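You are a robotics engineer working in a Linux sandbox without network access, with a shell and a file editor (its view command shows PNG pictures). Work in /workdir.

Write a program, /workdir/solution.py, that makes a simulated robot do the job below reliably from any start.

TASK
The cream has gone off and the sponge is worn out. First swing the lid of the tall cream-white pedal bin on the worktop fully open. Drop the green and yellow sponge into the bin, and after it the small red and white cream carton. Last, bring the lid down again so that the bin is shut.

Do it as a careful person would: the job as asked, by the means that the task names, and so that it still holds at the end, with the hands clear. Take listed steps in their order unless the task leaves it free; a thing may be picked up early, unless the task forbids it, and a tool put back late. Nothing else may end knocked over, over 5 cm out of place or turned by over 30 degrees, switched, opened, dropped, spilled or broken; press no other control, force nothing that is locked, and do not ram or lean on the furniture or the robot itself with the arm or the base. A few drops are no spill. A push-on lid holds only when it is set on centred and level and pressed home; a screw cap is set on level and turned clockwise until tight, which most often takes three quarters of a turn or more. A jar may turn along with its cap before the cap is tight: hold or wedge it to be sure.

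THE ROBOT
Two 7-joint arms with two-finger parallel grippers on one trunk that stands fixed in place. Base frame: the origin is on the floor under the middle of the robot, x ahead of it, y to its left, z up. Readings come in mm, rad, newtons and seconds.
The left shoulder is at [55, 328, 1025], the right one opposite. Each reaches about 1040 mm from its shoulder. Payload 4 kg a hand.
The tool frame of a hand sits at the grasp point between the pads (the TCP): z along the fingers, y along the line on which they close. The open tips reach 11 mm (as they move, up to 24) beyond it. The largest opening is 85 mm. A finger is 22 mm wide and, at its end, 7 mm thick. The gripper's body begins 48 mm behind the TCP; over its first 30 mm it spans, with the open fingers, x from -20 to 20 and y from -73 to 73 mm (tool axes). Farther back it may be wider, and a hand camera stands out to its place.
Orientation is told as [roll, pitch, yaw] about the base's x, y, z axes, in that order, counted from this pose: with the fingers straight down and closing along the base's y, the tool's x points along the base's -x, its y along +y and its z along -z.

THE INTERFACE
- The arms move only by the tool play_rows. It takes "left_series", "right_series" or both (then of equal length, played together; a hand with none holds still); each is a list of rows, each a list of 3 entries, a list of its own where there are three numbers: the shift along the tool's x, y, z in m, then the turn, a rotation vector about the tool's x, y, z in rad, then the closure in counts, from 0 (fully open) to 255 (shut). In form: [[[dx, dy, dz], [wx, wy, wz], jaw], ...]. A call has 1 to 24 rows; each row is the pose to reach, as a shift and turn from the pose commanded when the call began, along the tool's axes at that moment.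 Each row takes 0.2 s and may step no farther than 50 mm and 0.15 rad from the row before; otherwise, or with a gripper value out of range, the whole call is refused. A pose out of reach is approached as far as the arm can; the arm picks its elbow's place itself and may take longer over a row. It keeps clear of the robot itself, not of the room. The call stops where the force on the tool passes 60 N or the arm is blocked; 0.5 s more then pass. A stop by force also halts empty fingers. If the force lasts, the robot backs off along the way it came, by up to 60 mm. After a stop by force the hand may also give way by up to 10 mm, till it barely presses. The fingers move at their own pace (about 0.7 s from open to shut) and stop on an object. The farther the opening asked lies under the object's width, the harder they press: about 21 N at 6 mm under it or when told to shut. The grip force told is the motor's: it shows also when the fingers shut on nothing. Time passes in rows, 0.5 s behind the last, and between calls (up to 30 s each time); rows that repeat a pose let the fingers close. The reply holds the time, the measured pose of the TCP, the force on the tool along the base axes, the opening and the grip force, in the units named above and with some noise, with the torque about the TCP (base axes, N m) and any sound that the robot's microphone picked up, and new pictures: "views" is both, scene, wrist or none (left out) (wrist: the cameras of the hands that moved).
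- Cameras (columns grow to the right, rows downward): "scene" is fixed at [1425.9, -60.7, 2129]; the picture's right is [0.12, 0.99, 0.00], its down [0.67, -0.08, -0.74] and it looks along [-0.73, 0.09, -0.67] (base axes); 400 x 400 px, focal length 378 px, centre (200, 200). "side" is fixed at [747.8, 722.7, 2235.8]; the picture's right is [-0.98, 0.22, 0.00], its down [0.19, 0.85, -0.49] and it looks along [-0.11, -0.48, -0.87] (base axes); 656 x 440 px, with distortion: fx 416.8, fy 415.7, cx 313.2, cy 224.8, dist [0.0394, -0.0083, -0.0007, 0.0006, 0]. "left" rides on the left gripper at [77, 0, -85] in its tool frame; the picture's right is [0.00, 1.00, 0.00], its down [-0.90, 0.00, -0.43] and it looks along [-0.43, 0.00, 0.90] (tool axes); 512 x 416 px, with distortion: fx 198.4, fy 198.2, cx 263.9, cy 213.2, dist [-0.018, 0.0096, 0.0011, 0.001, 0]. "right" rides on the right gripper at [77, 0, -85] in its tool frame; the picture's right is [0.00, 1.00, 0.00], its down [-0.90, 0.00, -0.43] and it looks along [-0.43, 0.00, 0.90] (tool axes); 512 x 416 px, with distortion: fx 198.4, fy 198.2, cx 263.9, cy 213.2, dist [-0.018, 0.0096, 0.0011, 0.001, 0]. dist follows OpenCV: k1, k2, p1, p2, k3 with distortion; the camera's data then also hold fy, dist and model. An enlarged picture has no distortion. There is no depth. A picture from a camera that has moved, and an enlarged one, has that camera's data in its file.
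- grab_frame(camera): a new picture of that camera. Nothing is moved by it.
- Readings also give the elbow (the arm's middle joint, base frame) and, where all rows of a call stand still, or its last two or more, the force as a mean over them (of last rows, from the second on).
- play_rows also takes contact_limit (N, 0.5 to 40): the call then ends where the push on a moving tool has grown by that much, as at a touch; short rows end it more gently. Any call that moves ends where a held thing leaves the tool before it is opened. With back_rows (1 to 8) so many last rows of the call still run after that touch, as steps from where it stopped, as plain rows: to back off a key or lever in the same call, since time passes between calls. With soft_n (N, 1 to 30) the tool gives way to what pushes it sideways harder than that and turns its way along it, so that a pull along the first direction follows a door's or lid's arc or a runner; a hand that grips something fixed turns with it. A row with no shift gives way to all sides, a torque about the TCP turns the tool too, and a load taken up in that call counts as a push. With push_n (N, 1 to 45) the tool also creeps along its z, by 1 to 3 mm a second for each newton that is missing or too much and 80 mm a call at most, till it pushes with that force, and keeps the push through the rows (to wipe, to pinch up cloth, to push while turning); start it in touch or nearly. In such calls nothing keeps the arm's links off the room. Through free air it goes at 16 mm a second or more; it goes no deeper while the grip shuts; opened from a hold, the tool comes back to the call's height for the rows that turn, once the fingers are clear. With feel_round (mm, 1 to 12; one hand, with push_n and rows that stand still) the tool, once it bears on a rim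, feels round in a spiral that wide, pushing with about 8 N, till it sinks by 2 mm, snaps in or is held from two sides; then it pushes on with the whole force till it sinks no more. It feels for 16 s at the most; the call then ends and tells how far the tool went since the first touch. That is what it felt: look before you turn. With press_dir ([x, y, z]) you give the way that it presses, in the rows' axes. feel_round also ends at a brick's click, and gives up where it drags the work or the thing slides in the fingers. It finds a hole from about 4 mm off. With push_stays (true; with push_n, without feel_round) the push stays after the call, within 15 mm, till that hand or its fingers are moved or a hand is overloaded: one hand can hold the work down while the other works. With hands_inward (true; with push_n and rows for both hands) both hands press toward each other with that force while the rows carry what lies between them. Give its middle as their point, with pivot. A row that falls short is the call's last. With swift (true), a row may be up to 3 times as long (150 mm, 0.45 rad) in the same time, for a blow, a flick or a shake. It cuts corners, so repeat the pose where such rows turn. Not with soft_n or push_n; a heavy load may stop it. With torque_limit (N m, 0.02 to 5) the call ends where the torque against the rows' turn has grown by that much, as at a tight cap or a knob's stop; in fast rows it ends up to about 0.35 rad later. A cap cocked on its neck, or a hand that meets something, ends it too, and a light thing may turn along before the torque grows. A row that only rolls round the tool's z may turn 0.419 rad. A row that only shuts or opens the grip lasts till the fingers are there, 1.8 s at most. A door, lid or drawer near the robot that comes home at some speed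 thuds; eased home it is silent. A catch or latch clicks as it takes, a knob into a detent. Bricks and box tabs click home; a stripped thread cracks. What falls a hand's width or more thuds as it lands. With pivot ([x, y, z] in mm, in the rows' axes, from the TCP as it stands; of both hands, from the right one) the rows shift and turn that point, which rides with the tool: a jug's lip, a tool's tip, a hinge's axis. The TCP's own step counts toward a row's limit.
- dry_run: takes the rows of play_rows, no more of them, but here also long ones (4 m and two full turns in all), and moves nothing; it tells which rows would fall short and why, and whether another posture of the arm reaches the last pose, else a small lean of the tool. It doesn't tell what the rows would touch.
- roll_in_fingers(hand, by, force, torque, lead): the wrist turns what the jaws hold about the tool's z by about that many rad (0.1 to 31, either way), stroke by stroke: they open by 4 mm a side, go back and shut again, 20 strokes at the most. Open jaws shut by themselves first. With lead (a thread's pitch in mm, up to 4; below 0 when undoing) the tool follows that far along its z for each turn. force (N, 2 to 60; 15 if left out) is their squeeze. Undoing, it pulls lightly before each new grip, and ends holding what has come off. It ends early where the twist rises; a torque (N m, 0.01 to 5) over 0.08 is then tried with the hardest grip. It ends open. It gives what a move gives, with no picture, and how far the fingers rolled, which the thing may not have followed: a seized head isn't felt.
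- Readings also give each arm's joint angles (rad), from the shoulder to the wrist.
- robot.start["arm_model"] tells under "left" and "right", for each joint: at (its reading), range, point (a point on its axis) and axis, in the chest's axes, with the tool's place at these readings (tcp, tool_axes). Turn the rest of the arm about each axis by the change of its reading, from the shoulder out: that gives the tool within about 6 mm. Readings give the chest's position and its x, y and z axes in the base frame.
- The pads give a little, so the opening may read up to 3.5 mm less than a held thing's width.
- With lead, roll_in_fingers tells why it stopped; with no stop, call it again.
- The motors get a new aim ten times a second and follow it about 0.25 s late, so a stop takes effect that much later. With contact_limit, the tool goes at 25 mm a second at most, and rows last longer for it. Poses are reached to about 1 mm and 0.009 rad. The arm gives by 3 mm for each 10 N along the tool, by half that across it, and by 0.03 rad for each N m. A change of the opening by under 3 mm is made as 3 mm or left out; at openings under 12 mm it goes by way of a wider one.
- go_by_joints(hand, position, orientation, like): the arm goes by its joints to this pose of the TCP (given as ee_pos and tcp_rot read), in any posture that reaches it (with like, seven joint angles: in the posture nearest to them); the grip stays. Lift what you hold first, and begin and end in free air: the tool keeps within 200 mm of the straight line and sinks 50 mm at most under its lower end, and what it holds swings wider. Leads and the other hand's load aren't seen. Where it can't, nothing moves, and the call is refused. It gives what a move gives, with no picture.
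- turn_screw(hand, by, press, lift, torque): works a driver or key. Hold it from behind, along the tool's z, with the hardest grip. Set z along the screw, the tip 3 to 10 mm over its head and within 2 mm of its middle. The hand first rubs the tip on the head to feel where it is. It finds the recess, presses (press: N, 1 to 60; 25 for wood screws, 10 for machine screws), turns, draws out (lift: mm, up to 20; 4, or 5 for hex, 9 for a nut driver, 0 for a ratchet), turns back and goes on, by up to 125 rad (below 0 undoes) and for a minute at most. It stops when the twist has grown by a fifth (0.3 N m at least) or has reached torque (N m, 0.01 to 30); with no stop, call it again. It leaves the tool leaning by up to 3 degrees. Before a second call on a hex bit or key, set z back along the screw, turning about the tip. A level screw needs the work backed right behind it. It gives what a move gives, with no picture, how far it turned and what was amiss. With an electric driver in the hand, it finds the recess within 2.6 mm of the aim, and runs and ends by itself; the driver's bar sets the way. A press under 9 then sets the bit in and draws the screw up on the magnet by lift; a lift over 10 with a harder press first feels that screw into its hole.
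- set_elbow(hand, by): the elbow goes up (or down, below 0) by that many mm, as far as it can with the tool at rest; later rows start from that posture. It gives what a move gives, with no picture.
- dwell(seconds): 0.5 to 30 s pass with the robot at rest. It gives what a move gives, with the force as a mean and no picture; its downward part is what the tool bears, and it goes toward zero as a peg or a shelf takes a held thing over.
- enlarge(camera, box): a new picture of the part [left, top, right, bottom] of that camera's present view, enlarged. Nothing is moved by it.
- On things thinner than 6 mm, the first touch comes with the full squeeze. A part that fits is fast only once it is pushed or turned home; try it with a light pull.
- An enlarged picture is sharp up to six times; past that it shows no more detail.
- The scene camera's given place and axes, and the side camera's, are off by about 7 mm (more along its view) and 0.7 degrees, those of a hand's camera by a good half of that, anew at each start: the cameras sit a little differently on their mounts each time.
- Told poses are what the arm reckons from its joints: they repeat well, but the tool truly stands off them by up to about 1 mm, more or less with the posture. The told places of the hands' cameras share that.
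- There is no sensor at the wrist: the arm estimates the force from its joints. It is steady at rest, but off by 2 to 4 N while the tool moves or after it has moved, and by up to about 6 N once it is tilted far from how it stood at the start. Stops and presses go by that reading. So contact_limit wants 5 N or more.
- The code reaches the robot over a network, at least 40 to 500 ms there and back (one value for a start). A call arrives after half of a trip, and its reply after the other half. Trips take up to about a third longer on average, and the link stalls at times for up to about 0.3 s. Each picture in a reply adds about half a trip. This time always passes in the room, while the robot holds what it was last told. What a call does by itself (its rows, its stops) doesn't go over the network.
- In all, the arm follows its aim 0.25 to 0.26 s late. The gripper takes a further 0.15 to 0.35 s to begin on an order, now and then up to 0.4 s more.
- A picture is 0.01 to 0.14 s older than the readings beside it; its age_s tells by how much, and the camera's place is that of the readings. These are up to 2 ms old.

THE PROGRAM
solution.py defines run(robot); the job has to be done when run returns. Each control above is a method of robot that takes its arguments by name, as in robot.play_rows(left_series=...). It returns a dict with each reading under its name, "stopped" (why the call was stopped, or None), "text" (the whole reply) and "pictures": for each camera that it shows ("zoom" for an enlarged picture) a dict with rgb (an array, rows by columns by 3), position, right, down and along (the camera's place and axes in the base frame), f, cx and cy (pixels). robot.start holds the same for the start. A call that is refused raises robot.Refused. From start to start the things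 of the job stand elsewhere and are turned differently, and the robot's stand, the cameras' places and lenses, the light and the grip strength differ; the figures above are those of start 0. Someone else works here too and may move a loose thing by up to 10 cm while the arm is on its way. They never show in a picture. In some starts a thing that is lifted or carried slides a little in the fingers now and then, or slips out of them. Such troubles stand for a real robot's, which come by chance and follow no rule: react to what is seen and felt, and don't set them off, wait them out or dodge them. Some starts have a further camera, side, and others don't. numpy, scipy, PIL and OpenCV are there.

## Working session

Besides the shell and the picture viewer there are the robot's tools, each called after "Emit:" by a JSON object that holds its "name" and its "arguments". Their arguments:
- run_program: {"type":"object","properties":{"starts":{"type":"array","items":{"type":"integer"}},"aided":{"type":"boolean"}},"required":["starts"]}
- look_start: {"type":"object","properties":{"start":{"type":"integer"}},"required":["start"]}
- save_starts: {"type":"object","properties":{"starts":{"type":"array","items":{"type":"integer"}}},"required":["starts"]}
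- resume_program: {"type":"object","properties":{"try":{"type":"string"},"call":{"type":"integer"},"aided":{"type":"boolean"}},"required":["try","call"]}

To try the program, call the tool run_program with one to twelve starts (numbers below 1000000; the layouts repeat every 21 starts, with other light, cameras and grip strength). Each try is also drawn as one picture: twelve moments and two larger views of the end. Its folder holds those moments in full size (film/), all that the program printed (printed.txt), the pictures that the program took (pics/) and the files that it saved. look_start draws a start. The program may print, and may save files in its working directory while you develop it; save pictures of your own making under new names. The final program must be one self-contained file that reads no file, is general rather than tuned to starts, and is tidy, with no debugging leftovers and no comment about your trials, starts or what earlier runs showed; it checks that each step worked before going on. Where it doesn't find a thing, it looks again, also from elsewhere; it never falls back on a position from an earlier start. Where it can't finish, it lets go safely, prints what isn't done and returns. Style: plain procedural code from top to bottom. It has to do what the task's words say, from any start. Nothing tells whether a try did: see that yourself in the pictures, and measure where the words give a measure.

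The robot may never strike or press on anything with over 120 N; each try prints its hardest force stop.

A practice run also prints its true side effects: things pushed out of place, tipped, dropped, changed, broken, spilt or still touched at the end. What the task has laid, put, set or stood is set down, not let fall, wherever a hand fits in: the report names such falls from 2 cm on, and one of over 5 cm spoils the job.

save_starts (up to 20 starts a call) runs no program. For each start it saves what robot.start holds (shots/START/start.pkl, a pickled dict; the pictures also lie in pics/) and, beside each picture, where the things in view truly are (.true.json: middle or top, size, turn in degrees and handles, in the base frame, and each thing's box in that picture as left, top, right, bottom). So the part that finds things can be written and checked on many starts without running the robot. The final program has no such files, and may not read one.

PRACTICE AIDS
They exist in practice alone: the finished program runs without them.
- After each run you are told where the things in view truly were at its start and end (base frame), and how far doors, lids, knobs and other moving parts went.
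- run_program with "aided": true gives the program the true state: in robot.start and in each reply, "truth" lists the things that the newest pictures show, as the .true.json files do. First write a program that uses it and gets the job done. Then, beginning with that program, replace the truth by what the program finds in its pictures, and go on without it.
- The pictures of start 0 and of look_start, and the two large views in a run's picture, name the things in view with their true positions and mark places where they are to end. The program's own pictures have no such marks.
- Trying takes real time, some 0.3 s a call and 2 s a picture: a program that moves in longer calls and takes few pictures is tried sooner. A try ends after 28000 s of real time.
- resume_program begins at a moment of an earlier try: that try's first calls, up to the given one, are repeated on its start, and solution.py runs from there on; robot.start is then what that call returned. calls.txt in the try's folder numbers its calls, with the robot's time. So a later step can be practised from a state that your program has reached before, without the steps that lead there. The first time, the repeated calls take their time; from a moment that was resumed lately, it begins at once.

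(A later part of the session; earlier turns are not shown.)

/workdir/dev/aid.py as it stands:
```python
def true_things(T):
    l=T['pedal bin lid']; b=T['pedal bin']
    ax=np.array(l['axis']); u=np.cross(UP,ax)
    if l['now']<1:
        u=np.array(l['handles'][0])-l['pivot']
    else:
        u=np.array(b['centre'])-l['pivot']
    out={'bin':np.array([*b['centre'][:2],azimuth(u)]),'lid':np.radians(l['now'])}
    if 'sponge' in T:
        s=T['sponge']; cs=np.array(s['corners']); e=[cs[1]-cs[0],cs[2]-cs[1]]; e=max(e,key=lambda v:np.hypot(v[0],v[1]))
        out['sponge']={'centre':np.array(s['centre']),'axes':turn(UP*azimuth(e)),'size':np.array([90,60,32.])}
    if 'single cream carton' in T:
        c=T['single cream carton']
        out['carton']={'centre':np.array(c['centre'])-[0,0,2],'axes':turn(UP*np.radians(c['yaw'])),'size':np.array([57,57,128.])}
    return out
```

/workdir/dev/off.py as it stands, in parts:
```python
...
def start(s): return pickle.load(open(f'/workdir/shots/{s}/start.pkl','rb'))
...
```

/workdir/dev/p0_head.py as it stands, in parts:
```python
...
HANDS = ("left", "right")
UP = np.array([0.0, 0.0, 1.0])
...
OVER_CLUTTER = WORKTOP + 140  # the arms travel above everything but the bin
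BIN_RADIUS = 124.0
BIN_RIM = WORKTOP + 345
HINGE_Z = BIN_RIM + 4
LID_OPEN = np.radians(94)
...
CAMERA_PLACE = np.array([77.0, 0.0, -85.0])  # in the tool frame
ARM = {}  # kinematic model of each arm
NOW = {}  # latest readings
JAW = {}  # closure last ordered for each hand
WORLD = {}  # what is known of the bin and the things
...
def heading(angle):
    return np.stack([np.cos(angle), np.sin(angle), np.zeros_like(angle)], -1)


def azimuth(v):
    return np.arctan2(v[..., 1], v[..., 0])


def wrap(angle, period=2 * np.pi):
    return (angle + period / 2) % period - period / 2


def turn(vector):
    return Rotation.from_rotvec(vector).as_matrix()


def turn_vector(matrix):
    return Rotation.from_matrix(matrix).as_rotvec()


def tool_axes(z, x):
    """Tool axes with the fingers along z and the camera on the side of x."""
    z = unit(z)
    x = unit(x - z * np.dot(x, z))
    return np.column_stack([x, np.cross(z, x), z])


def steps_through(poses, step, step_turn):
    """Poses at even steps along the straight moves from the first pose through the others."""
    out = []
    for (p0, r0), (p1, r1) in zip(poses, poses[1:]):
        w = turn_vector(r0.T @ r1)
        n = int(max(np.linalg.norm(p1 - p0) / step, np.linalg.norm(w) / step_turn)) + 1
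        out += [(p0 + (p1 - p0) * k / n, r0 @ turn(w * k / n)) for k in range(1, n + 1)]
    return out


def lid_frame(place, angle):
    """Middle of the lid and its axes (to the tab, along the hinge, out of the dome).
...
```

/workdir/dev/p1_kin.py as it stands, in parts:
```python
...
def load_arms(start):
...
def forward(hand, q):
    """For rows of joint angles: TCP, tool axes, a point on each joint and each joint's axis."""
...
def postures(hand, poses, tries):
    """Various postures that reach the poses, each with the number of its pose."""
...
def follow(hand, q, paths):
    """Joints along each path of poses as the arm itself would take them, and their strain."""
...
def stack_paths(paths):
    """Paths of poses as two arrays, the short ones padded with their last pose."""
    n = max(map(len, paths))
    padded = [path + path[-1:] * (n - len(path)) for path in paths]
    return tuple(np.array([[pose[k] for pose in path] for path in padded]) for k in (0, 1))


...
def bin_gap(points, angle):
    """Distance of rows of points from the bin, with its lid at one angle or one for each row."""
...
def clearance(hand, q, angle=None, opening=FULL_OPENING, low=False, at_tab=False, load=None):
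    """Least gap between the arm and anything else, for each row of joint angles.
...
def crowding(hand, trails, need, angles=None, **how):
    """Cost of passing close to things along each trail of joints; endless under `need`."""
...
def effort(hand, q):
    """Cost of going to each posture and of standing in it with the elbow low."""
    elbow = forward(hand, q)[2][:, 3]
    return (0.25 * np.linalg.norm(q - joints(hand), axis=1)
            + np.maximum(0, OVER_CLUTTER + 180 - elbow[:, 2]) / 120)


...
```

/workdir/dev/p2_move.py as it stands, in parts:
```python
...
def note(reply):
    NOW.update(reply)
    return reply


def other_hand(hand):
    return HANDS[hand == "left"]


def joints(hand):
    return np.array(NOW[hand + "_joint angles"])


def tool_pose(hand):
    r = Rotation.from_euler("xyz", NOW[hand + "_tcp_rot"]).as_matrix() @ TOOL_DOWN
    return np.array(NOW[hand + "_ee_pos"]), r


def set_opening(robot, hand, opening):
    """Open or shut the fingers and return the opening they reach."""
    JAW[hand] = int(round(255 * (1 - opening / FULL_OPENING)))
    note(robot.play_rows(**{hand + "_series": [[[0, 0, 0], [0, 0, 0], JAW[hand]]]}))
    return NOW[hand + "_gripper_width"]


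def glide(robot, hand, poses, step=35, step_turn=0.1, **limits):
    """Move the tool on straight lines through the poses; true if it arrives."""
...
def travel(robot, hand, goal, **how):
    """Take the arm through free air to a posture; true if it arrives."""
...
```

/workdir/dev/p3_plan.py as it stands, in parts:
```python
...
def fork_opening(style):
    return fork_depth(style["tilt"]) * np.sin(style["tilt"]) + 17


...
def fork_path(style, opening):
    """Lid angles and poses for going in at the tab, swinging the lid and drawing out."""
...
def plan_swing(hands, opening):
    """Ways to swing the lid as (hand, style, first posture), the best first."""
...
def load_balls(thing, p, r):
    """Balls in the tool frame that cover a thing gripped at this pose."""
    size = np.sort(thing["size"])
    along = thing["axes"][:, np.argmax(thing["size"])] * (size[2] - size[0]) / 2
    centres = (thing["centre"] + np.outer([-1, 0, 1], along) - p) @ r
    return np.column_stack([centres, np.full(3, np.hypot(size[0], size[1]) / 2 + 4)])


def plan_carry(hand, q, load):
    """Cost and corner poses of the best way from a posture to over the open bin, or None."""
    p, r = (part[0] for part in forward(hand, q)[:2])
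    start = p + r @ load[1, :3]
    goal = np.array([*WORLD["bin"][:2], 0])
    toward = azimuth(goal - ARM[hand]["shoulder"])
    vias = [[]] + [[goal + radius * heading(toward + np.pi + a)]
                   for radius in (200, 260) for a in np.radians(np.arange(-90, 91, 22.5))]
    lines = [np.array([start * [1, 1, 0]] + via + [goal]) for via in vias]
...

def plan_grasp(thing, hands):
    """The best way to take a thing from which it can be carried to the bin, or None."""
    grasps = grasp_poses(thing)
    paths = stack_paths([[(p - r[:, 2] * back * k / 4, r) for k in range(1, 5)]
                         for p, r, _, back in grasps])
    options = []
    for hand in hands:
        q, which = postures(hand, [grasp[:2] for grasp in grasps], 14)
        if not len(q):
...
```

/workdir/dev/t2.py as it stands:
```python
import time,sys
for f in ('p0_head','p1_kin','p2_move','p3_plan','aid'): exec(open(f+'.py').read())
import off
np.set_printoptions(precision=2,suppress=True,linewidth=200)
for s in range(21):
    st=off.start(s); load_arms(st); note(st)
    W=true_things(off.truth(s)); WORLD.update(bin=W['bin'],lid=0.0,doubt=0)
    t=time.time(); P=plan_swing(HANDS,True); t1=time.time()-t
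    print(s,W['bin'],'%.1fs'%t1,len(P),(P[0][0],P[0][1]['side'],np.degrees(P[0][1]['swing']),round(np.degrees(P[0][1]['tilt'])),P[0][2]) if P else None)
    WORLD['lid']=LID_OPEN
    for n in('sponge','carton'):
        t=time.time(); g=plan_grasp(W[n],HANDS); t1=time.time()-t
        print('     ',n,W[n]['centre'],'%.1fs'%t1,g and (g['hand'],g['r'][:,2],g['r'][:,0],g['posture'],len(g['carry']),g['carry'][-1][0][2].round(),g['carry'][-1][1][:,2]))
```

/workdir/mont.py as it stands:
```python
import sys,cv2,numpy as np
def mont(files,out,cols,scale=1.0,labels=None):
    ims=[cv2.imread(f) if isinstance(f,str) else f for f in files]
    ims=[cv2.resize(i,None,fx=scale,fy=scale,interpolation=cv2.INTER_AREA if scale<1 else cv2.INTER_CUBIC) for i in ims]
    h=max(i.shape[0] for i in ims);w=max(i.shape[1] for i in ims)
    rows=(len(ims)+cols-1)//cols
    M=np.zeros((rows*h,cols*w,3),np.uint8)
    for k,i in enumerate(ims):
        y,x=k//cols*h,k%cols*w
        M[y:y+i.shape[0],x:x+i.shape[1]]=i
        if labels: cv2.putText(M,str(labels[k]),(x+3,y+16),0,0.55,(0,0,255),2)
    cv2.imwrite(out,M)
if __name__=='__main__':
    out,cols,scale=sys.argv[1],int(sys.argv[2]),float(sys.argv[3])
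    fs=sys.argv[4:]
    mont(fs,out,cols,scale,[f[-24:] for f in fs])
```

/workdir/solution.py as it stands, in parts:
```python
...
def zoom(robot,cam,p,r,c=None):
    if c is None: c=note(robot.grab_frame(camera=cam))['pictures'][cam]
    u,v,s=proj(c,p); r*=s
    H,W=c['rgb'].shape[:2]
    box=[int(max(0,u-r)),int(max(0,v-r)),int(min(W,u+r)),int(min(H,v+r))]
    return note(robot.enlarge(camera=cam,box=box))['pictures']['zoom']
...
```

```bash
cd /workdir/dev; python3 - <<'E'
s=open('p3_plan.py').read()
a=s.index('def plan_carry'); b=s.index('def plan_grasp')
s=s[:a]+'''def ways_round_lid(start, hand):
    """Short lines over the worktop from a point to the bin's axis that pass the open lid."""
    goal = np.array([*WORLD["bin"][:2], 0])
    front, sideways, _ = lid_frame(WORLD["bin"], 0.0)[1].T
    sideways = sideways * np.sign(sideways @ (ARM[hand]["shoulder"] - goal))
    lines = []
    for room in (60, 85, 115):
        behind, beside, before = (goal + along * front + (BIN_RADIUS + room) * sideways
                                  for along in (-175 - room / 2, -140, -120 + room / 2))
        for vias in ([], [before], [beside], [behind, before]):
            line = np.array([start * [1, 1, 0]] + vias + [goal])
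            probe = np.vstack([np.linspace(a, b, 12) for a, b in zip(line, line[1:])])
            gaps = bin_gap(probe[None] + (HINGE_Z + 125) * UP, LID_OPEN)[0]
            if gaps.min() > min(0.8 * room, gaps[0] - 5):
                if vias or not lines:
                    lines.append(line)
                break
    return lines


def plan_carry(hand, q, load):
    """Cost and corner poses of the best way from a posture to over the open bin, or None."""
    p, r = (part[0] for part in forward(hand, q)[:2])
    reach_down = np.max(load[:, 3] - load[:, :3] @ r[2])
    clear = p + UP * max(0, OVER_CLUTTER + reach_down - p[2])
    toward = azimuth(WORLD["bin"] - ARM[hand]["shoulder"])
    corners, prices = [], []
    for (rank, line), dip, swing, roll in itertools.product(
            enumerate(ways_round_lid(p + r @ load[1, :3], hand)),
            np.radians([60, 45, 30, 15]), np.radians([0, 30, -30]), np.radians([0, 50, -50])):
        z = heading(toward + swing) * np.cos(dip) - UP * np.sin(dip)
        end = Rotation.align_vectors([z], [r[:, 2]])[0].as_matrix() @ r @ turn([0, 0, roll])
        level = BIN_RIM + 25 + max(np.max(load[:, 3] - load[:, :3] @ end[2]), 45)
        way = [(point - end @ load[1, :3] * [1, 1, 0] + level * UP, end) for point in line]
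        price = 0.3 * rank + 0.6 * np.linalg.norm(turn_vector(r.T @ end))
        corners.append([(p, r)] + way)
        prices.append(price)
        if len(way) > 2:
            corners.append([(p, r), (clear, r)] + way[1:])
            prices.append(price + 0.3)
    if not corners:
        return None
    paths = stack_paths([steps_through(way, 45, 0.13) for way in corners])
    trails, cost = follow(hand, np.tile(q, (len(corners), 1)), paths)
    cost += prices
    best = np.flatnonzero(cost < np.inf)
    cost = cost[best] + crowding(hand, trails[best], 8, opening=60, low=True, load=load)
    return (cost.min(), corners[best[cost.argmin()]][1:]) if np.any(cost < np.inf) else None


'''+s[b:]
open('p3_plan.py','w').write(s)
s=open('p0_head.py').read()
s=s.replace('''        out += [(p0 + (p1 - p0) * k / n, r0 @ turn(w * k / n)) for k in range(1, n + 1)]
''','''        share = np.arange(1, n + 1)[:, None] / n
        out += zip(p0 + share * (p1 - p0), r0 @ turn(share * w))
''')
open('p0_head.py','w').write(s)
E
OMP_NUM_THREADS=1 python3 t2.py | sed 's/array//g; s/np.float64//g; s/[][()]//g; s/, / /g; s/  */ /g' | grep -v "^[0-9]" | cut -c1-150
```

```text
 sponge 663. 557. 916. 1.5s 'left' 0.3 0.06 -0.95 0.89 -0.38 0.26 -0.78 0.53 -0.69 1.14 0.34 1.26 0.54 4 1337.0 0.96 0.14 -0.26
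 carton 682. -447. 964. 0.4s 'right' 0.26 0.02 -0.97 0.96 0.07 0.26 -0.67 0.72 -1.1 0.93 0.67 1.52 -0.08 2 1365.0 0.77 0.39 -0.5 
 sponge 439. 258. 916. 0.6s 'left' 0. 0. -1. 0.8 -0.6 0. -0.61 0.35 -1.13 1.47 0.31 1.52 0.14 2 1335.0 0.4 -0.88 -0.26
 carton 414. -497. 964. 0.6s 'right' -0.03 -0.26 -0.97 -0.12 -0.96 0.26 -2.43 -0.32 -1.88 1.5 -0.06 1.44 -1.16 2 1361.0 0.68 0.19 -0.71
 sponge 576. 290. 916. 0.5s 'left' 0. 0. -1. -0.75 0.66 0. -0.02 0.52 -0.19 1.01 0.09 1.63 -2.56 2 1327.0 0.59 -0.39 -0.71
 carton 547. -307. 964. 2.0s 'right' 0. 0. -1. -0.45 -0.89 0. 0.27 0.43 0.4 1.1 -0.16 1.64 -1.96 4 1366.0 0.71 -0.02 -0.71
 sponge 122. 757. 916. 1.9s 'left' 0. 0. -1. 0.64 -0.77 0. 0.92 -0.49 1.89 1.38 0.47 1.6 1.9 4 1321.0 0.64 0.3 -0.71
 carton 750. 286. 964. 0.4s 'left' 0.41 0.29 -0.87 -0.71 -0.5 -0.5 0.43 0.57 0.24 1.03 0.28 1.21 2.23 2 1378.0 0.78 0.37 -0.5 
 sponge 593. 315. 916. 1.8s 'left' 0. 0. -1. 0.49 0.87 0. -0.12 0.57 -0.3 0.93 0.16 1.66 -1.19 4 1326.0 0.96 0.07 -0.26
 carton 502. -435. 964. 0.5s 'right' 0.24 0.1 -0.97 -0.9 -0.36 -0.26 -1.05 0.21 -0.8 1.51 -0.01 1.28 -2.48 2 1351.0 0.84 0.47 -0.26
 sponge 646. 305. 916. 0.5s 'left' 0.16 0.08 -0.98 -0.44 0.9 0. -0.17 0.55 -0.57 1.03 0.41 1.5 -2.34 2 1336.0 0.64 -0.31 -0.71
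 carton 610. -329. 964. 1.6s 'right' 0.25 0.07 -0.97 0.93 0.25 0.26 -0.05 0.32 0.02 1.3 -0.09 1.28 0.35 4 1366.0 0.87 -0.01 -0.5 
 sponge 700. 576. 916. 0.4s 'left' 0.2 0.23 -0.95 0.11 0.96 0.26 -0.51 0.7 -0.69 0.85 0.66 1.5 -1.42 2 1323.0 0.7 0.07 -0.71
 carton 683. -244. 964. 2.3s 'right' 0.5 -0.06 -0.87 0.86 -0.11 0.5 -0.52 0.73 -1.54 1.45 1.2 1.4 -1.1 4 1366.0 0.96 0.05 -0.26
 sponge 648. 508. 916. 0.5s 'left' 0.29 0.11 -0.95 0.94 -0.22 0.26 -0.94 0.78 -1.53 1.26 1.01 1.53 -0.16 2 1338.0 0.86 0.12 -0.5 
 carton 531. -271. 964. 1.7s 'right' 0.26 -0.03 -0.97 0.96 -0.1 0.26 -2.09 -0.29 -1.92 1.51 -0.29 1.27 0.07 4 1346.0 0.97 0. -0.26
 sponge 130. 554. 916. 0.5s 'left' -0.01 -0.17 -0.98 -1. 0.04 0. -0.59 -0.01 0.76 1.71 -0.03 1.61 -1.75 2 1339.0 0.77 0.4 -0.5 
 carton 704. 101. 964. 0.5s 'left' 0.25 -0.05 -0.97 0.95 -0.18 0.26 0.26 0.71 -0.33 0.68 0.29 1.53 -0.27 2 1366.0 0.87 -0.04 -0.5 
 sponge 768. -147. 916. 0.4s 'right' 0.29 -0.1 -0.95 0.59 -0.76 0.26 0.36 0.81 -0.11 0.5 0.29 1.59 -1.27 2 1335.0 0.84 -0.23 -0.5 
 carton 296. -536. 964. 0.5s 'right' 0. 0. -1. -0.67 -0.74 0. -0.85 0. -0.12 1.63 0. 1.51 -1.58 2 1366.0 0.68 -0.18 -0.71
 sponge 603. 375. 916. 0.5s 'left' 0. 0. -1. 0.93 -0.36 0. -0.27 0.62 -0.43 0.87 0.25 1.69 0.31 2 1336.0 0.64 -0.31 -0.71
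 carton 466. -102. 964. 1.7s 'right' 0.49 -0.11 -0.87 0.84 -0.19 0.5 0.16 0.16 -0.9 1.71 0.66 1.24 -1.46 3 1377.0 0.87 0.03 -0.5 
 sponge 557. 394. 916. 1.8s 'left' 0. 0. -1. 0.85 -0.52 0. -0.54 0.57 -0.83 1.07 0.41 1.65 0.38 4 1327.0 0.64 -0.3 -0.71
 carton 593. -366. 964. 0.5s 'right' 0.19 0.17 -0.97 -0.72 -0.65 -0.26 -0.79 0.53 -1. 1.2 0.29 1.42 -2.52 2 1350.0 0.42 0.87 -0.26
 sponge 647. 629. 916. 0.4s 'left' 0.17 0.26 -0.95 0.89 0.38 0.26 -0.55 0.59 -0.47 0.98 0.49 1.41 -0.27 2 1337.0 0.69 0.14 -0.71
 carton 753. -395. 964. 0.9s 'right' 0.5 0.05 -0.87 0.86 0.09 0.5 -0.79 0.78 -1.39 1.23 0.93 1.19 -0.32 3 1364.0 0.78 0.58 -0.26
 sponge 657. 471. 916. 0.5s 'left' 0.17 0.05 -0.98 -0.28 0.96 0. -0.62 0.69 -0.97 0.95 0.63 1.56 -1.97 2 1333.0 0.65 -0.29 -0.71
 carton 660. -288. 964. 1.6s 'right' 0.26 -0.04 -0.97 0.95 -0.15 0.26 -0.42 0.69 -1.22 1.08 0.83 1.55 -0.72 4 1366.0 0.87 -0. -0.5 
 sponge 753. 306. 916. 1.2s 'left' 0.29 -0.09 -0.95 -0.6 0.75 -0.26 0. 0.59 0.09 0.92 -0.16 1.34 -2.19 4 1328.0 0.86 0.09 -0.5 
 carton 763. -402. 964. 0.4s 'right' 0.48 -0.15 -0.87 0.82 -0.27 0.5 0.11 0.46 0.22 1.21 0.04 0.97 -0.27 2 1377.0 0.87 0.01 -0.5 
 sponge 643. 388. 916. 0.5s 'left' 0.16 -0.06 -0.98 0.34 0.94 0. -0.58 0.61 -0.86 1.04 0.42 1.49 -1.37 2 1324.0 0.7 -0.51 -0.5 
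 carton 739. -487. 964. 1.7s 'right' 0.5 0.01 -0.87 0.87 0.02 0.5 -0.89 0.68 -1.16 1.21 0.68 1.09 -0.13 4 1381.0 0.66 0.25 -0.71
 sponge 647. 373. 916. 0.5s 'left' 0.09 -0.15 -0.98 0.87 0.5 0. -0.39 0.66 -0.46 0.82 0.12 1.63 -0.48 2 1333.0 0.65 -0.28 -0.71
 carton 612. -252. 964. 1.6s 'right' 0.23 0.13 -0.97 0.84 0.47 0.26 0.3 0.35 0.39 1.26 -0.27 1.33 0.59 4 1361.0 0.75 0.43 -0.5 
 sponge 629. 473. 916. 1.8s 'left' 0.09 0.15 -0.98 -0.86 0.51 0. -0.25 0.55 -0.24 0.96 0.27 1.54 -2.55 4 1341.0 0.79 -0.35 -0.5 
 carton 550. -419. 964. 0.5s 'right' 0.18 0.18 -0.97 -0.68 -0.68 -0.26 -1.01 0.51 -1.1 1.27 0.27 1.43 -2.35 2 1350.0 0.41 0.88 -0.26
 sponge 641. 265. 916. 0.5s 'left' 0.17 0.03 -0.98 -0.17 0.99 0. -2.5 -0.65 -2. 1.07 -0.62 1.56 -1.44 2 1330.0 0.8 -0.33 -0.5 
 carton 598. -285. 964. 1.5s 'right' 0.26 0.01 -0.97 0.96 0.05 0.26 -0.61 0.52 -1.21 1.32 0.6 1.39 -0.48 3 1345.0 0.97 -0.04 -0.26
 sponge 604. 335. 916. 2.1s 'left' 0. 0. -1. 0.81 0.59 0. -0.09 0.59 -0.18 0.88 0.1 1.68 -0.68 4 1338.0 0.96 0.04 -0.26
 carton 622. -236. 964. 0.5s 'right' 0.24 0.08 -0.97 -0.91 -0.31 -0.26 -2.39 -0.61 -1.81 1.21 -0.78 1.54 -2.41 2 1362.0 0.76 0.42 -0.5 
 sponge 734. 416. 916. 0.4s 'left' 0.29 -0.1 -0.95 0.93 0.26 0.26 -0.43 0.62 -0.42 0.91 0.11 1.36 -0.13 2 1337.0 0.7 0.13 -0.71
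 carton 823. -251. 964. 1.2s 'right' 0.46 0.19 -0.87 -0.8 -0.32 -0.5 -0.42 0.94 -1.4 0.88 -2.12 -1.32 -0.11 4 1348.0 0.96 0.11 -0.26
```

```bash
cd /workdir/dev; cat >> p3_plan.py <<'E'
def plan_view(hands, target, bearing, height, distance):
    """Hands and postures whose camera sees the target from about this bearing, the best first."""
    poses, prices = [], []
    for off, rise, far, roll in itertools.product((0, 20, -20, 45, -45), (0, 15, -15),
                                                  (1, 0.8, 1.3), (0, 45, -45)):
        up = height + np.radians(rise)
        sight = -heading(bearing + np.radians(off)) * np.cos(up) - UP * np.sin(up)
        r = tool_axes(sight, UP) @ turn([0, 0, np.radians(roll)]) @ turn([0, 0.12, 0])
        poses.append((target - sight * distance * far - r @ CAMERA_PLACE, r))
        prices.append(abs(off) / 25 + abs(rise) / 20 + 3 * abs(far - 1) + abs(roll) / 60)
    options = []
    for hand in hands:
        q, which = postures(hand, poses, 6)
        cost = np.array(prices)[which] + effort(hand, q) + crowding(hand, q[:, None], 35)
        options += [(cost[k], hand, q[k]) for k in np.argsort(cost)[:3] if cost[k] < np.inf]
    return [option[1:] for option in sorted(options, key=lambda option: option[0])]


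E
cat > m_aided.py <<'E'
import json
np.set_printoptions(precision=2,suppress=True,linewidth=200)
TRUE={}
SHOT=[]
def snap(robot,cam,tag,zoom=None):
    r=note(robot.grab_frame(camera=cam))
    for t in r.get('truth',[]): TRUE[t['name']]=t
    SHOT.append(dict(tag=tag,cam=cam,T=dict(TRUE),q={h:joints(h).tolist() for h in HANDS},w={h:NOW[h+'_gripper_width'] for h in HANDS}))
    c=r['pictures'][cam]
    if zoom is not None:
        d=zoom[0]-c['position']; z=d@c['along']; u=c['cx']+c['f']*(d@c['right'])/z; v=c['cy']+c['f']*(d@c['down'])/z; k=zoom[1]*c['f']/z
        H,W=c['rgb'].shape[:2]
        try:
            robot.enlarge(camera=cam,box=[int(max(0,u-k)),int(max(0,v-k)),int(min(W,u+k)),int(min(H,v+k))])
            SHOT.append(dict(SHOT[-1],tag=tag+'_zoom'))
        except robot.Refused as e: print(e)
    json.dump(SHOT,open('shots.json','w'))
    return true_things(TRUE)
def say(tag,h):
    extra=[l for l in NOW['text'].split('\n') if not l.startswith(('left_','right_','chest','t:','left joints allow','right joints allow'))]
    print(tag,NOW['t'],tool_pose(h)[0],joints(h),'F',NOW[h+'_contact_force'],'w',NOW[h+'_gripper_width'],NOW['stopped'],extra)
def park(robot,hand):
    home=ARM[hand]['at']
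    for a in (0.6,0):
        q=home.copy(); q[0]+=a*ARM[hand]['axes'][0][2]*np.sign(ARM[hand]['shoulder'][1])
        if clearance(hand,q)[0]>(60 if a else 0) and travel(robot,hand,q): return True
    print('park failed')
def swing(robot,opening):
    for hand,style,q in plan_swing(HANDS,opening)[:5]:
        print(hand,style,q)
        set_opening(robot,hand,fork_opening(style)); say('open %.0f'%fork_opening(style),hand)
        if not travel(robot,hand,q,opening=45): say('travel failed',hand); continue
        say('pre',hand)
        WORLD['bin']=snap(robot,hand,'prefork%d'%opening)['bin']
        ang,poses=fork_path(style,opening)
        print(glide(robot,hand,poses[:3],step=15,contact_limit=12)); say('in',hand)
        print(glide(robot,hand,poses[3:-3],step=14)); say('arc',hand)
        print(glide(robot,hand,poses[-3:-2],step=4)); say('end',hand)
        print(glide(robot,hand,poses[-2:],step=15)); say('out',hand)
        W=snap(robot,hand,'postfork%d'%opening); WORLD['lid']=LID_OPEN*opening
        print('lid',np.degrees(W['lid']),W['bin'])
        set_opening(robot,hand,85)
        return hand
def bin_it(robot,name,last):
    for k in range(4):
        thing=true_things(TRUE)[name]
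        g=plan_grasp(thing,HANDS); hand=g['hand']
        if last!=hand: park(robot,last); last=hand
        print(travel(robot,hand,g['posture'])); say('hover',hand)
        new=snap(robot,hand,name+'_hover',(thing['centre'],90))[name]
        if np.linalg.norm(new['centre']-thing['centre'])>5: print('MOVED',thing['centre'],new['centre']); continue
        p,r=g['p'],g['r']
        print(glide(robot,hand,[(p-r[:,2]*70,r)]))
        new=snap(robot,hand,name+'_near')[name]
        if np.linalg.norm(new['centre']-thing['centre'])>5:
            print('MOVED late',thing['centre'],new['centre']); glide(robot,hand,[(p-r[:,2]*g['back'],r)]); continue
        print(glide(robot,hand,[(p,r)],contact_limit=12)); say('down',hand)
        snap(robot,hand,name+'_at')
        set_opening(robot,hand,0); say('grip',hand)
        print(glide(robot,hand,[(p+50*UP,r)],step=15)); say('lift',hand)
        c=plan_carry(hand,joints(hand),load_balls(thing,p,r))
        ok=glide(robot,hand,c[1] if c else g['carry']); say('carried %s'%ok,hand)
        snap(robot,hand,name+'_over')
        if not ok:
            snap(robot,'scene','slip'); set_opening(robot,hand,85); continue
        set_opening(robot,hand,85); say('drop',hand)
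        note(robot.dwell(seconds=1.0)); say('dwell',hand)
        snap(robot,hand,name+'_dropped')
        return hand
    return last
def run(robot):
    note(robot.start); load_arms(robot.start); JAW.update(left=0,right=0)
    for t in robot.start['truth']: TRUE[t['name']]=t
    WORLD.update(bin=true_things(TRUE)['bin'],lid=0.0,doubt=0)
    top=np.array([*WORLD['bin'][:2],1200])
    snap(robot,'scene','scene',(top,220))
    for hand,sg in (('left',-1),('right',1)):
        for h,q in plan_view([hand],top,azimuth(-top)+sg*0.8,0.6,480):
            if travel(robot,h,q): break
            say('view failed',h)
        say('view',hand); print('      want',q)
        WORLD['bin']=snap(robot,hand,'survey',(top+40*UP,190))['bin']
    plans=plan_swing(HANDS,True)
    park(robot,other_hand(plans[0][0]))
    last=swing(robot,True)
    snap(robot,'scene','opened',(top+120*UP,260))
    for name in ('sponge','carton'):
        last=bin_it(robot,name,last)
    for h,q in plan_view([last],top+80*UP,WORLD['bin'][2]+0.6*wrap(azimuth(-top)-WORLD['bin'][2]),0.55,480):
        if travel(robot,h,q): break
    WORLD['bin']=snap(robot,last,'survey_open',(top+140*UP,220))['bin']
    plans=plan_swing(HANDS,False)
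    park(robot,other_hand(plans[0][0]))
    last=swing(robot,False)
    park(robot,last)
    snap(robot,'scene','end',(top,220))
E
cat p0_head.py p1_kin.py p2_move.py p3_plan.py aid.py m_aided.py > ../solution.py
```

```text
(no output)
```

Emit:
{"name": "run_program", "arguments": {"starts": [0], "aided": true}}

```text
start 0: the program crashed; ended at 112 s after 53 calls; force stops 0; side effects: none; picture: runs/005_start0/film.png
truly, at the start (base frame, mm): pedal bin lid middle [777.0, 37.0, 1263.0], turned to -0.0 degrees (shut 0.0, open 94.0); sponge middle [663.0, 557.0, 916.0]; pedal bin middle [777.0, 38.0, 1072.0], turned 6.0 degrees; single cream carton middle [682.0, -447.0, 966.0], turned 4.0 degrees; lid middle [682.0, -447.0, 1031.0], turned 4.0 degrees
truly, at the end (base frame, mm): pedal bin lid middle [761.0, 185.0, 1374.0], turned to 94.0 degrees (shut 0.0, open 94.0); sponge middle [845.0, 52.0, 957.0]; pedal bin middle [777.0, 38.0, 1072.0], turned 6.0 degrees; single cream carton middle [682.0, -447.0, 966.0], turned 4.0 degrees; lid middle [682.0, -447.0, 1031.0], turned 4.0 degrees; pedal middle [793.0, -111.0, 939.0], turned to -0.0 degrees (shut 0.0, open 6.0)
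truly, parts that move: pedal bin lid turns from 0 (shut) to 94 (open) degrees: -0 at the start, -0 to 94 on the way, 94 at the end; pedal turns from 0 (shut) to 6 (open) degrees: -0 at the start, -0 to -0 on the way, -0 at the end; hob power key slides from 0 (shut) to 2 (open) mm: -0 at the start, -0 to -0 on the way, -0 at the end; back left ring key slides from 0 (shut) to 2 (open) mm: -0 at the start, -0 to -0 on the way, -0 at the end; front left ring key slides from 0 (shut) to 2 (open) mm: -0 at the start, -0 to -0 on the way, -0 at the end; middle ring key slides from 0 (shut) to 2 (open) mm: -0 at the start, -0 to -0 on the way, -0 at the end; right ring key slides from 0 (shut) to 2 (open) mm: -0 at the start, -0 to -0 on the way, -0 at the end; hob minus key slides from 0 (shut) to 2 (open) mm: -0 at the start, -0 to -0 on the way, -0 at the end
ide': 1, 'swing': array([0., 0.]), 'tilt': np.float64(0.0)} [-1.79 -0.84 -2.24  1.14  1.12  0.67 -0.24]
open 17 50.6 [ 516.3  281.5 1363.3] [-1.41  0.74 -2.21  1.4   0.48  1.05  0.21] F [-0.8, -1.2, -1.7] w 16.9 None []
travel failed 54.3 [ 536.6  169.  1524.2] [-1.56  0.12 -2.33  1.1   0.83  1.03 -0.08] F [-0.8, -0.4, 0.0] w 16.9 None []
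left {'side': 1, 'swing': array([0., 0.]), 'tilt': np.float64(0.0)} [-1.82 -0.82 -2.32  1.14  1.2   0.71 -0.27]
open 17 55.3 [ 536.6  169.2 1524. ] [-1.56  0.12 -2.33  1.1   0.83  1.03 -0.08] F [-0.6, -0.2, 0.0] w 16.9 None []
pre 59.7 [ 685.2 -114.1 1250.9] [-1.8  -0.84 -2.25  1.13  1.12  0.68 -0.23] F [0.6, -2.9, -1.0] w 16.9 None []
True
in 63.7 [ 755.  -105.8 1250.8] [-1.98 -0.9  -2.31  0.97  1.06  0.62 -0.14] F [-0.3, -1.8, -1.3] w 16.9 None []
True
arc 73.0 [ 725.6  146.2 1515.4] [-2.17 -0.35 -2.32  0.99  0.62  0.5  -0.78] F [0.2, -1.5, 0.9] w 16.9 None []
True
end 75.4 [ 723.5  178.9 1513.7] [-2.17 -0.31 -2.27  1.06  0.59  0.43 -0.86] F [-0.5, 0.0, -0.2] w 16.9 None []
True
out 77.3 [ 653.5  170.9 1513.7] [-1.77 -0.18 -2.08  1.23  0.94  0.52 -1.12] F [-1.0, -2.0, -1.2] w 16.9 None []
lid 94.0 [777.    38.    -1.46]
True
hover 88.7 [ 607.4  545.8 1099.9] [-0.99  0.8  -1.45  1.14  0.94  1.49  0.21] F [-1.1, 0.1, -1.7] w 84.8 None []
True
True
down 94.6 [660.6 556.7 933.9] [-0.93  1.03 -1.3   1.29  1.12  1.22  0.1 ] F [-0.9, -0.8, 0.0] w 84.8 None []
grip 97.3 [660.6 555.5 939.5] [-0.93  1.02 -1.3   1.3   1.11  1.21  0.09] F [-2.1, -2.2, 6.8] w 21.3 None []
True
lift 99.1 [661.  558.  978.5] [-0.92  0.98 -1.33  1.2   1.07  1.31  0.15] F [0.1, 0.0, -1.1] w 8.8 None []
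carried True 107.9 [ 760.9   33.2 1316. ] [-2.24 -0.57 -2.62  0.99  0.78  0.7   0.29] F [0.6, -1.8, 1.2] w 6.8 None []
drop 109.9 [ 760.8   33.9 1316. ] [-2.24 -0.57 -2.62  1.    0.78  0.69  0.29] F [-0.2, -1.9, 1.0] w 85.3 None ['heard: thud']
dwell 111.5 [ 760.8   33.9 1316. ] [-2.24 -0.57 -2.62  1.    0.78  0.69  0.29] F [-0.4, -1.5, 0.7] w 85.3 None []
Traceback (most recent call last):
  File "solution.py", line 655, in run
    last=bin_it(robot,name,last)
  File "solution.py", line 614, in bin_it
    g=plan_grasp(thing,HANDS); hand=g['hand']
                                    ~^^^^^^^^
TypeError: 'NoneType' object is not subscriptable
```

```bash
cd /workdir; head -12 runs/005_start0/printed.txt | cut -c1-250; cat runs/005_start0/calls.txt | tr '\n' ';' | sed 's/ s / /g' | cut -c1-1500; python3 mont.py /tmp/a.png 5 0.7 $(ls runs/005_start0/pics/*.png | tail -n +5)
```

```text
view 12.7 [ 516.2  281.6 1363.5] [-1.41  0.74 -2.21  1.4   0.48  1.05  0.21] F [-0.8, -1.7, -0.6] w 85.3 None []
      want [-1.4   0.75 -2.21  1.4   0.49  1.05  0.2 ]
view failed 24.5 [ 541.5 -229.7 1362.9] [-1.29  0.65 -2.01  1.33  0.28  0.99  0.38] F [1.7, 0.3, -1.6] w 85.3 None []
view failed 25.4 [ 541.4 -229.5 1362.9] [-1.29  0.65 -2.01  1.33  0.28  0.99  0.38] F [1.9, 0.0, -1.5] w 85.3 None []
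view 30.9 [ 541.2 -229.2 1364. ] [-0.91  0.05 -0.6   1.33 -0.97  1.31  1.2 ] F [1.8, -1.0, -2.2] w 85.3 None []
      want [-0.93  0.05 -0.62  1.34 -0.97  1.31  1.2 ]
left {'side': 1, 'swing': array([0., 0.]), 'tilt': np.float64(0.0)} [-1.79 -0.84 -2.24  1.14  1.12  0.67 -0.24]
open 17 50.6 [ 516.3  281.5 1363.3] [-1.41  0.74 -2.21  1.4   0.48  1.05  0.21] F [-0.8, -1.2, -1.7] w 16.9 None []
travel failed 54.3 [ 536.6  169.  1524.2] [-1.56  0.12 -2.33  1.1   0.83  1.03 -0.08] F [-0.8, -0.4, 0.0] w 16.9 None []
left {'side': 1, 'swing': array([0., 0.]), 'tilt': np.float64(0.0)} [-1.82 -0.82 -2.32  1.14  1.2   0.71 -0.27]
open 17 55.3 [ 536.6  169.2 1524. ] [-1.56  0.12 -2.33  1.1   0.83  1.03 -0.08] F [-0.6, -0.2, 0.0] w 16.9 None []
pre 59.7 [ 685.2 -114.1 1250.9] [-1.8  -0.84 -2.25  1.13  1.12  0.68 -0.23] F [0.6, -2.9, -1.0] w 16.9 None []
1 0.1 grab_frame;2 0.4 enlarge;3 3.7 go_by_joints;4 6.7 go_by_joints;5 9.7 go_by_joints;6 12.7 go_by_joints;7 12.8 grab_frame;8 13.1 enlarge;9 16.6 go_by_joints;10 20.0 go_by_joints;11 24.5 go_by_joints;12 25.4 go_by_joints;13 28.2 go_by_joints;14 30.9 go_by_joints;15 31.0 grab_frame;16 31.3 enlarge;17 35.5 go_by_joints;18 38.5 go_by_joints;19 41.7 go_by_joints;20 44.7 go_by_joints;21 47.6 go_by_joints;22 50.6 play_rows;23 54.3 go_by_joints;24 55.3 play_rows;25 57.2 go_by_joints;26 59.7 go_by_joints;27 59.9 grab_frame;28 63.7 play_rows;29 69.3 play_rows;30 73.0 play_rows;31 75.4 play_rows;32 77.3 play_rows;33 77.5 grab_frame;34 79.3 play_rows;35 79.5 grab_frame;36 79.9 enlarge;37 86.0 go_by_joints;38 88.7 go_by_joints;39 88.9 grab_frame;40 89.2 enlarge;41 90.7 play_rows;42 90.9 grab_frame;43 94.6 play_rows;44 94.8 grab_frame;45 97.3 play_rows;46 99.1 play_rows;47 104.9 play_rows;48 107.9 play_rows;49 108.1 grab_frame;50 109.9 play_rows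;51 111.5 dwell;52 111.7 grab_frame;
```

View /tmp/a.png

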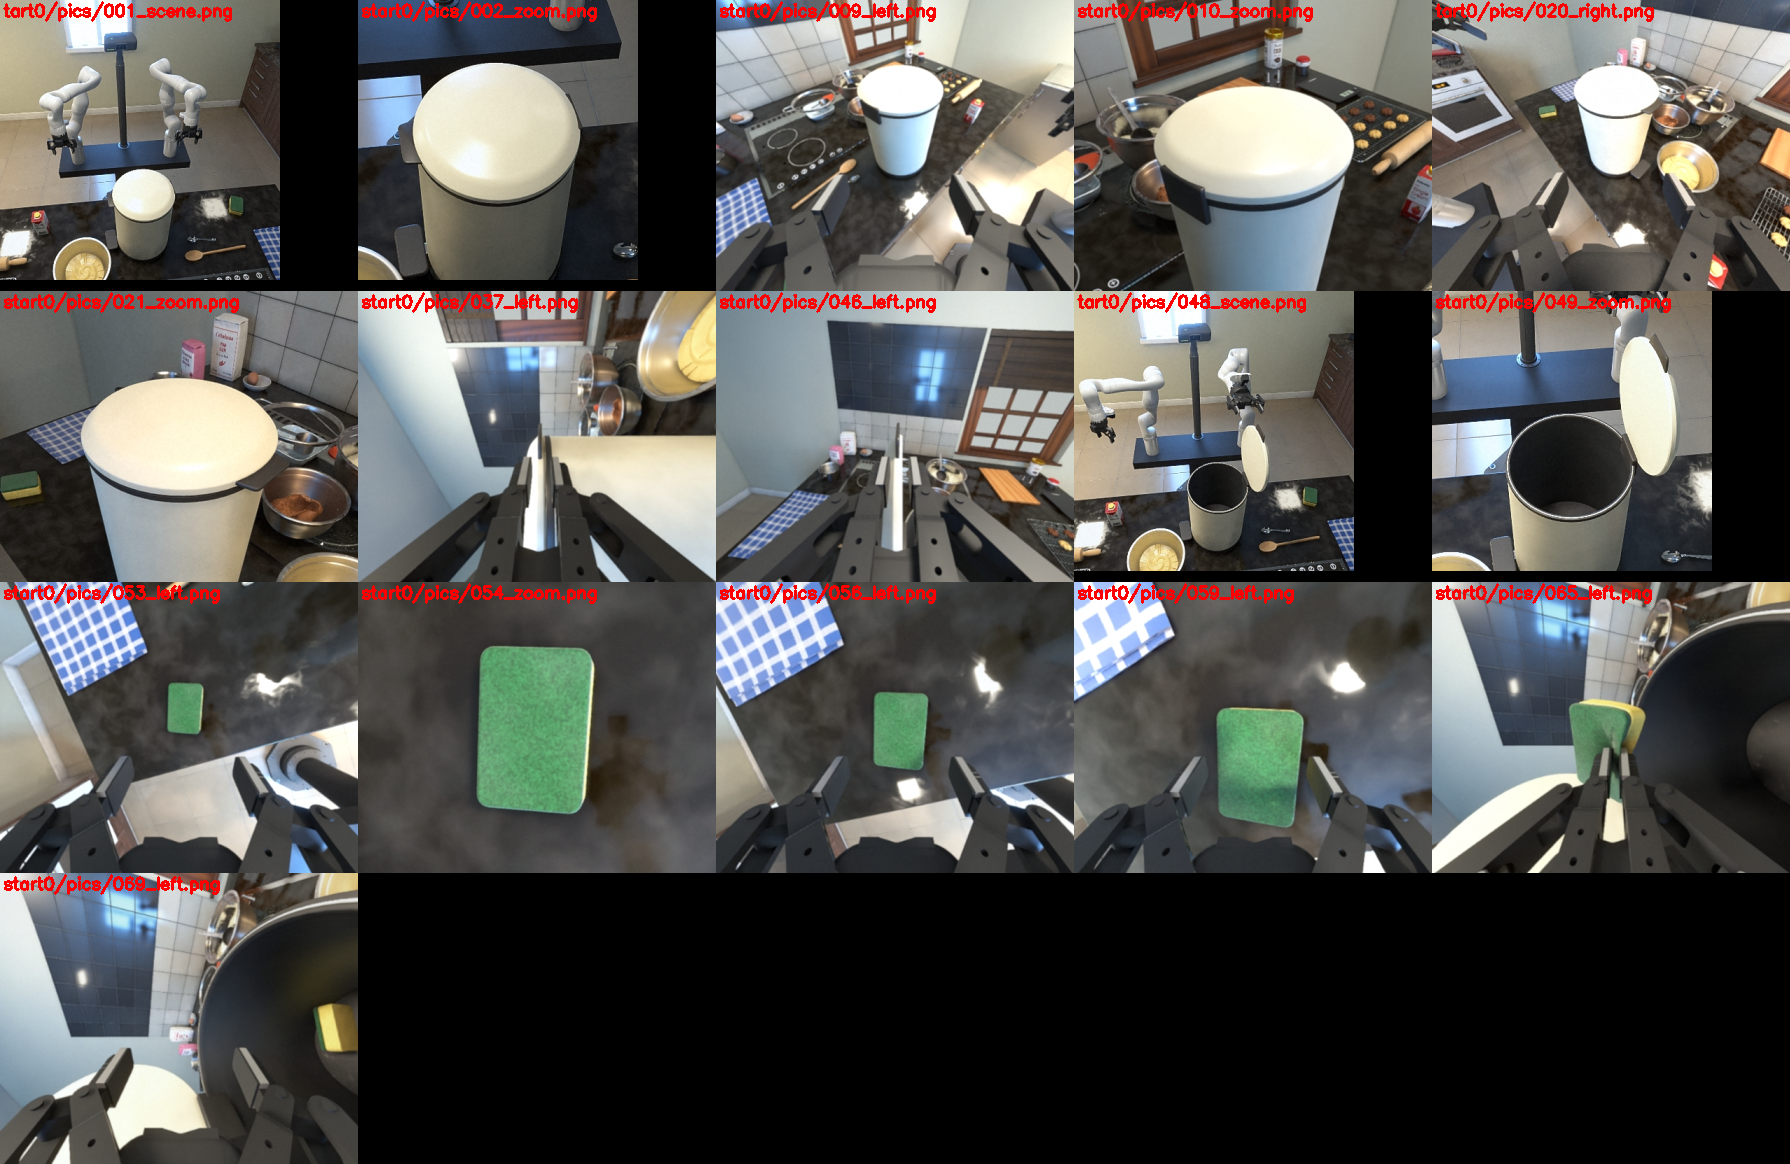

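```bash
cd /workdir/dev; python3 - <<'E'
s=open('m_aided.py').read()
s=s.replace('''        g=plan_grasp(thing,HANDS); hand=g['hand']
''','''        if k==0: park(robot,last)
        g=plan_grasp(thing,HANDS); hand=g['hand']
''')
s=s.replace('''def run(robot):
''','''def spy(robot):
    real=robot.go_by_joints
    def go(**kw):
        h=kw['hand']; q0=joints(h); t0=NOW['t']
        try: r=real(**kw)
        except robot.Refused as e:
            print('GBJ refused',h,q0,'->',np.array(kw['like']),e); raise
        q=np.array(r[h+'_joint angles']); d=np.abs(q-kw['like']).max()
        if d>0.08 or r['stopped']: print('GBJ',h,q0,'want',np.array(kw['like']),'got',q,'elbow want',forward(h,np.array(kw['like']))[2][0,3].round(),'got',r[h+'_elbow'],'clear %.0f'%clearance(h,np.array(kw['like']))[0],'dt %.1f'%(r['t']-t0),r['stopped'])
        return r
    robot.go_by_joints=go
def run(robot):
    spy(robot)
''')
s=s.replace("NOW[h+'_gripper_width'],NOW['stopped']","NOW[h+'_gripper_width'],NOW[h+'_gripper_force'],NOW['stopped']")
s+='''    print('.'*1200)
'''
open('m_aided.py','w').write(s)
E
cat p0_head.py p1_kin.py p2_move.py p3_plan.py aid.py m_aided.py > ../solution.py
```

```text
(no output)
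```

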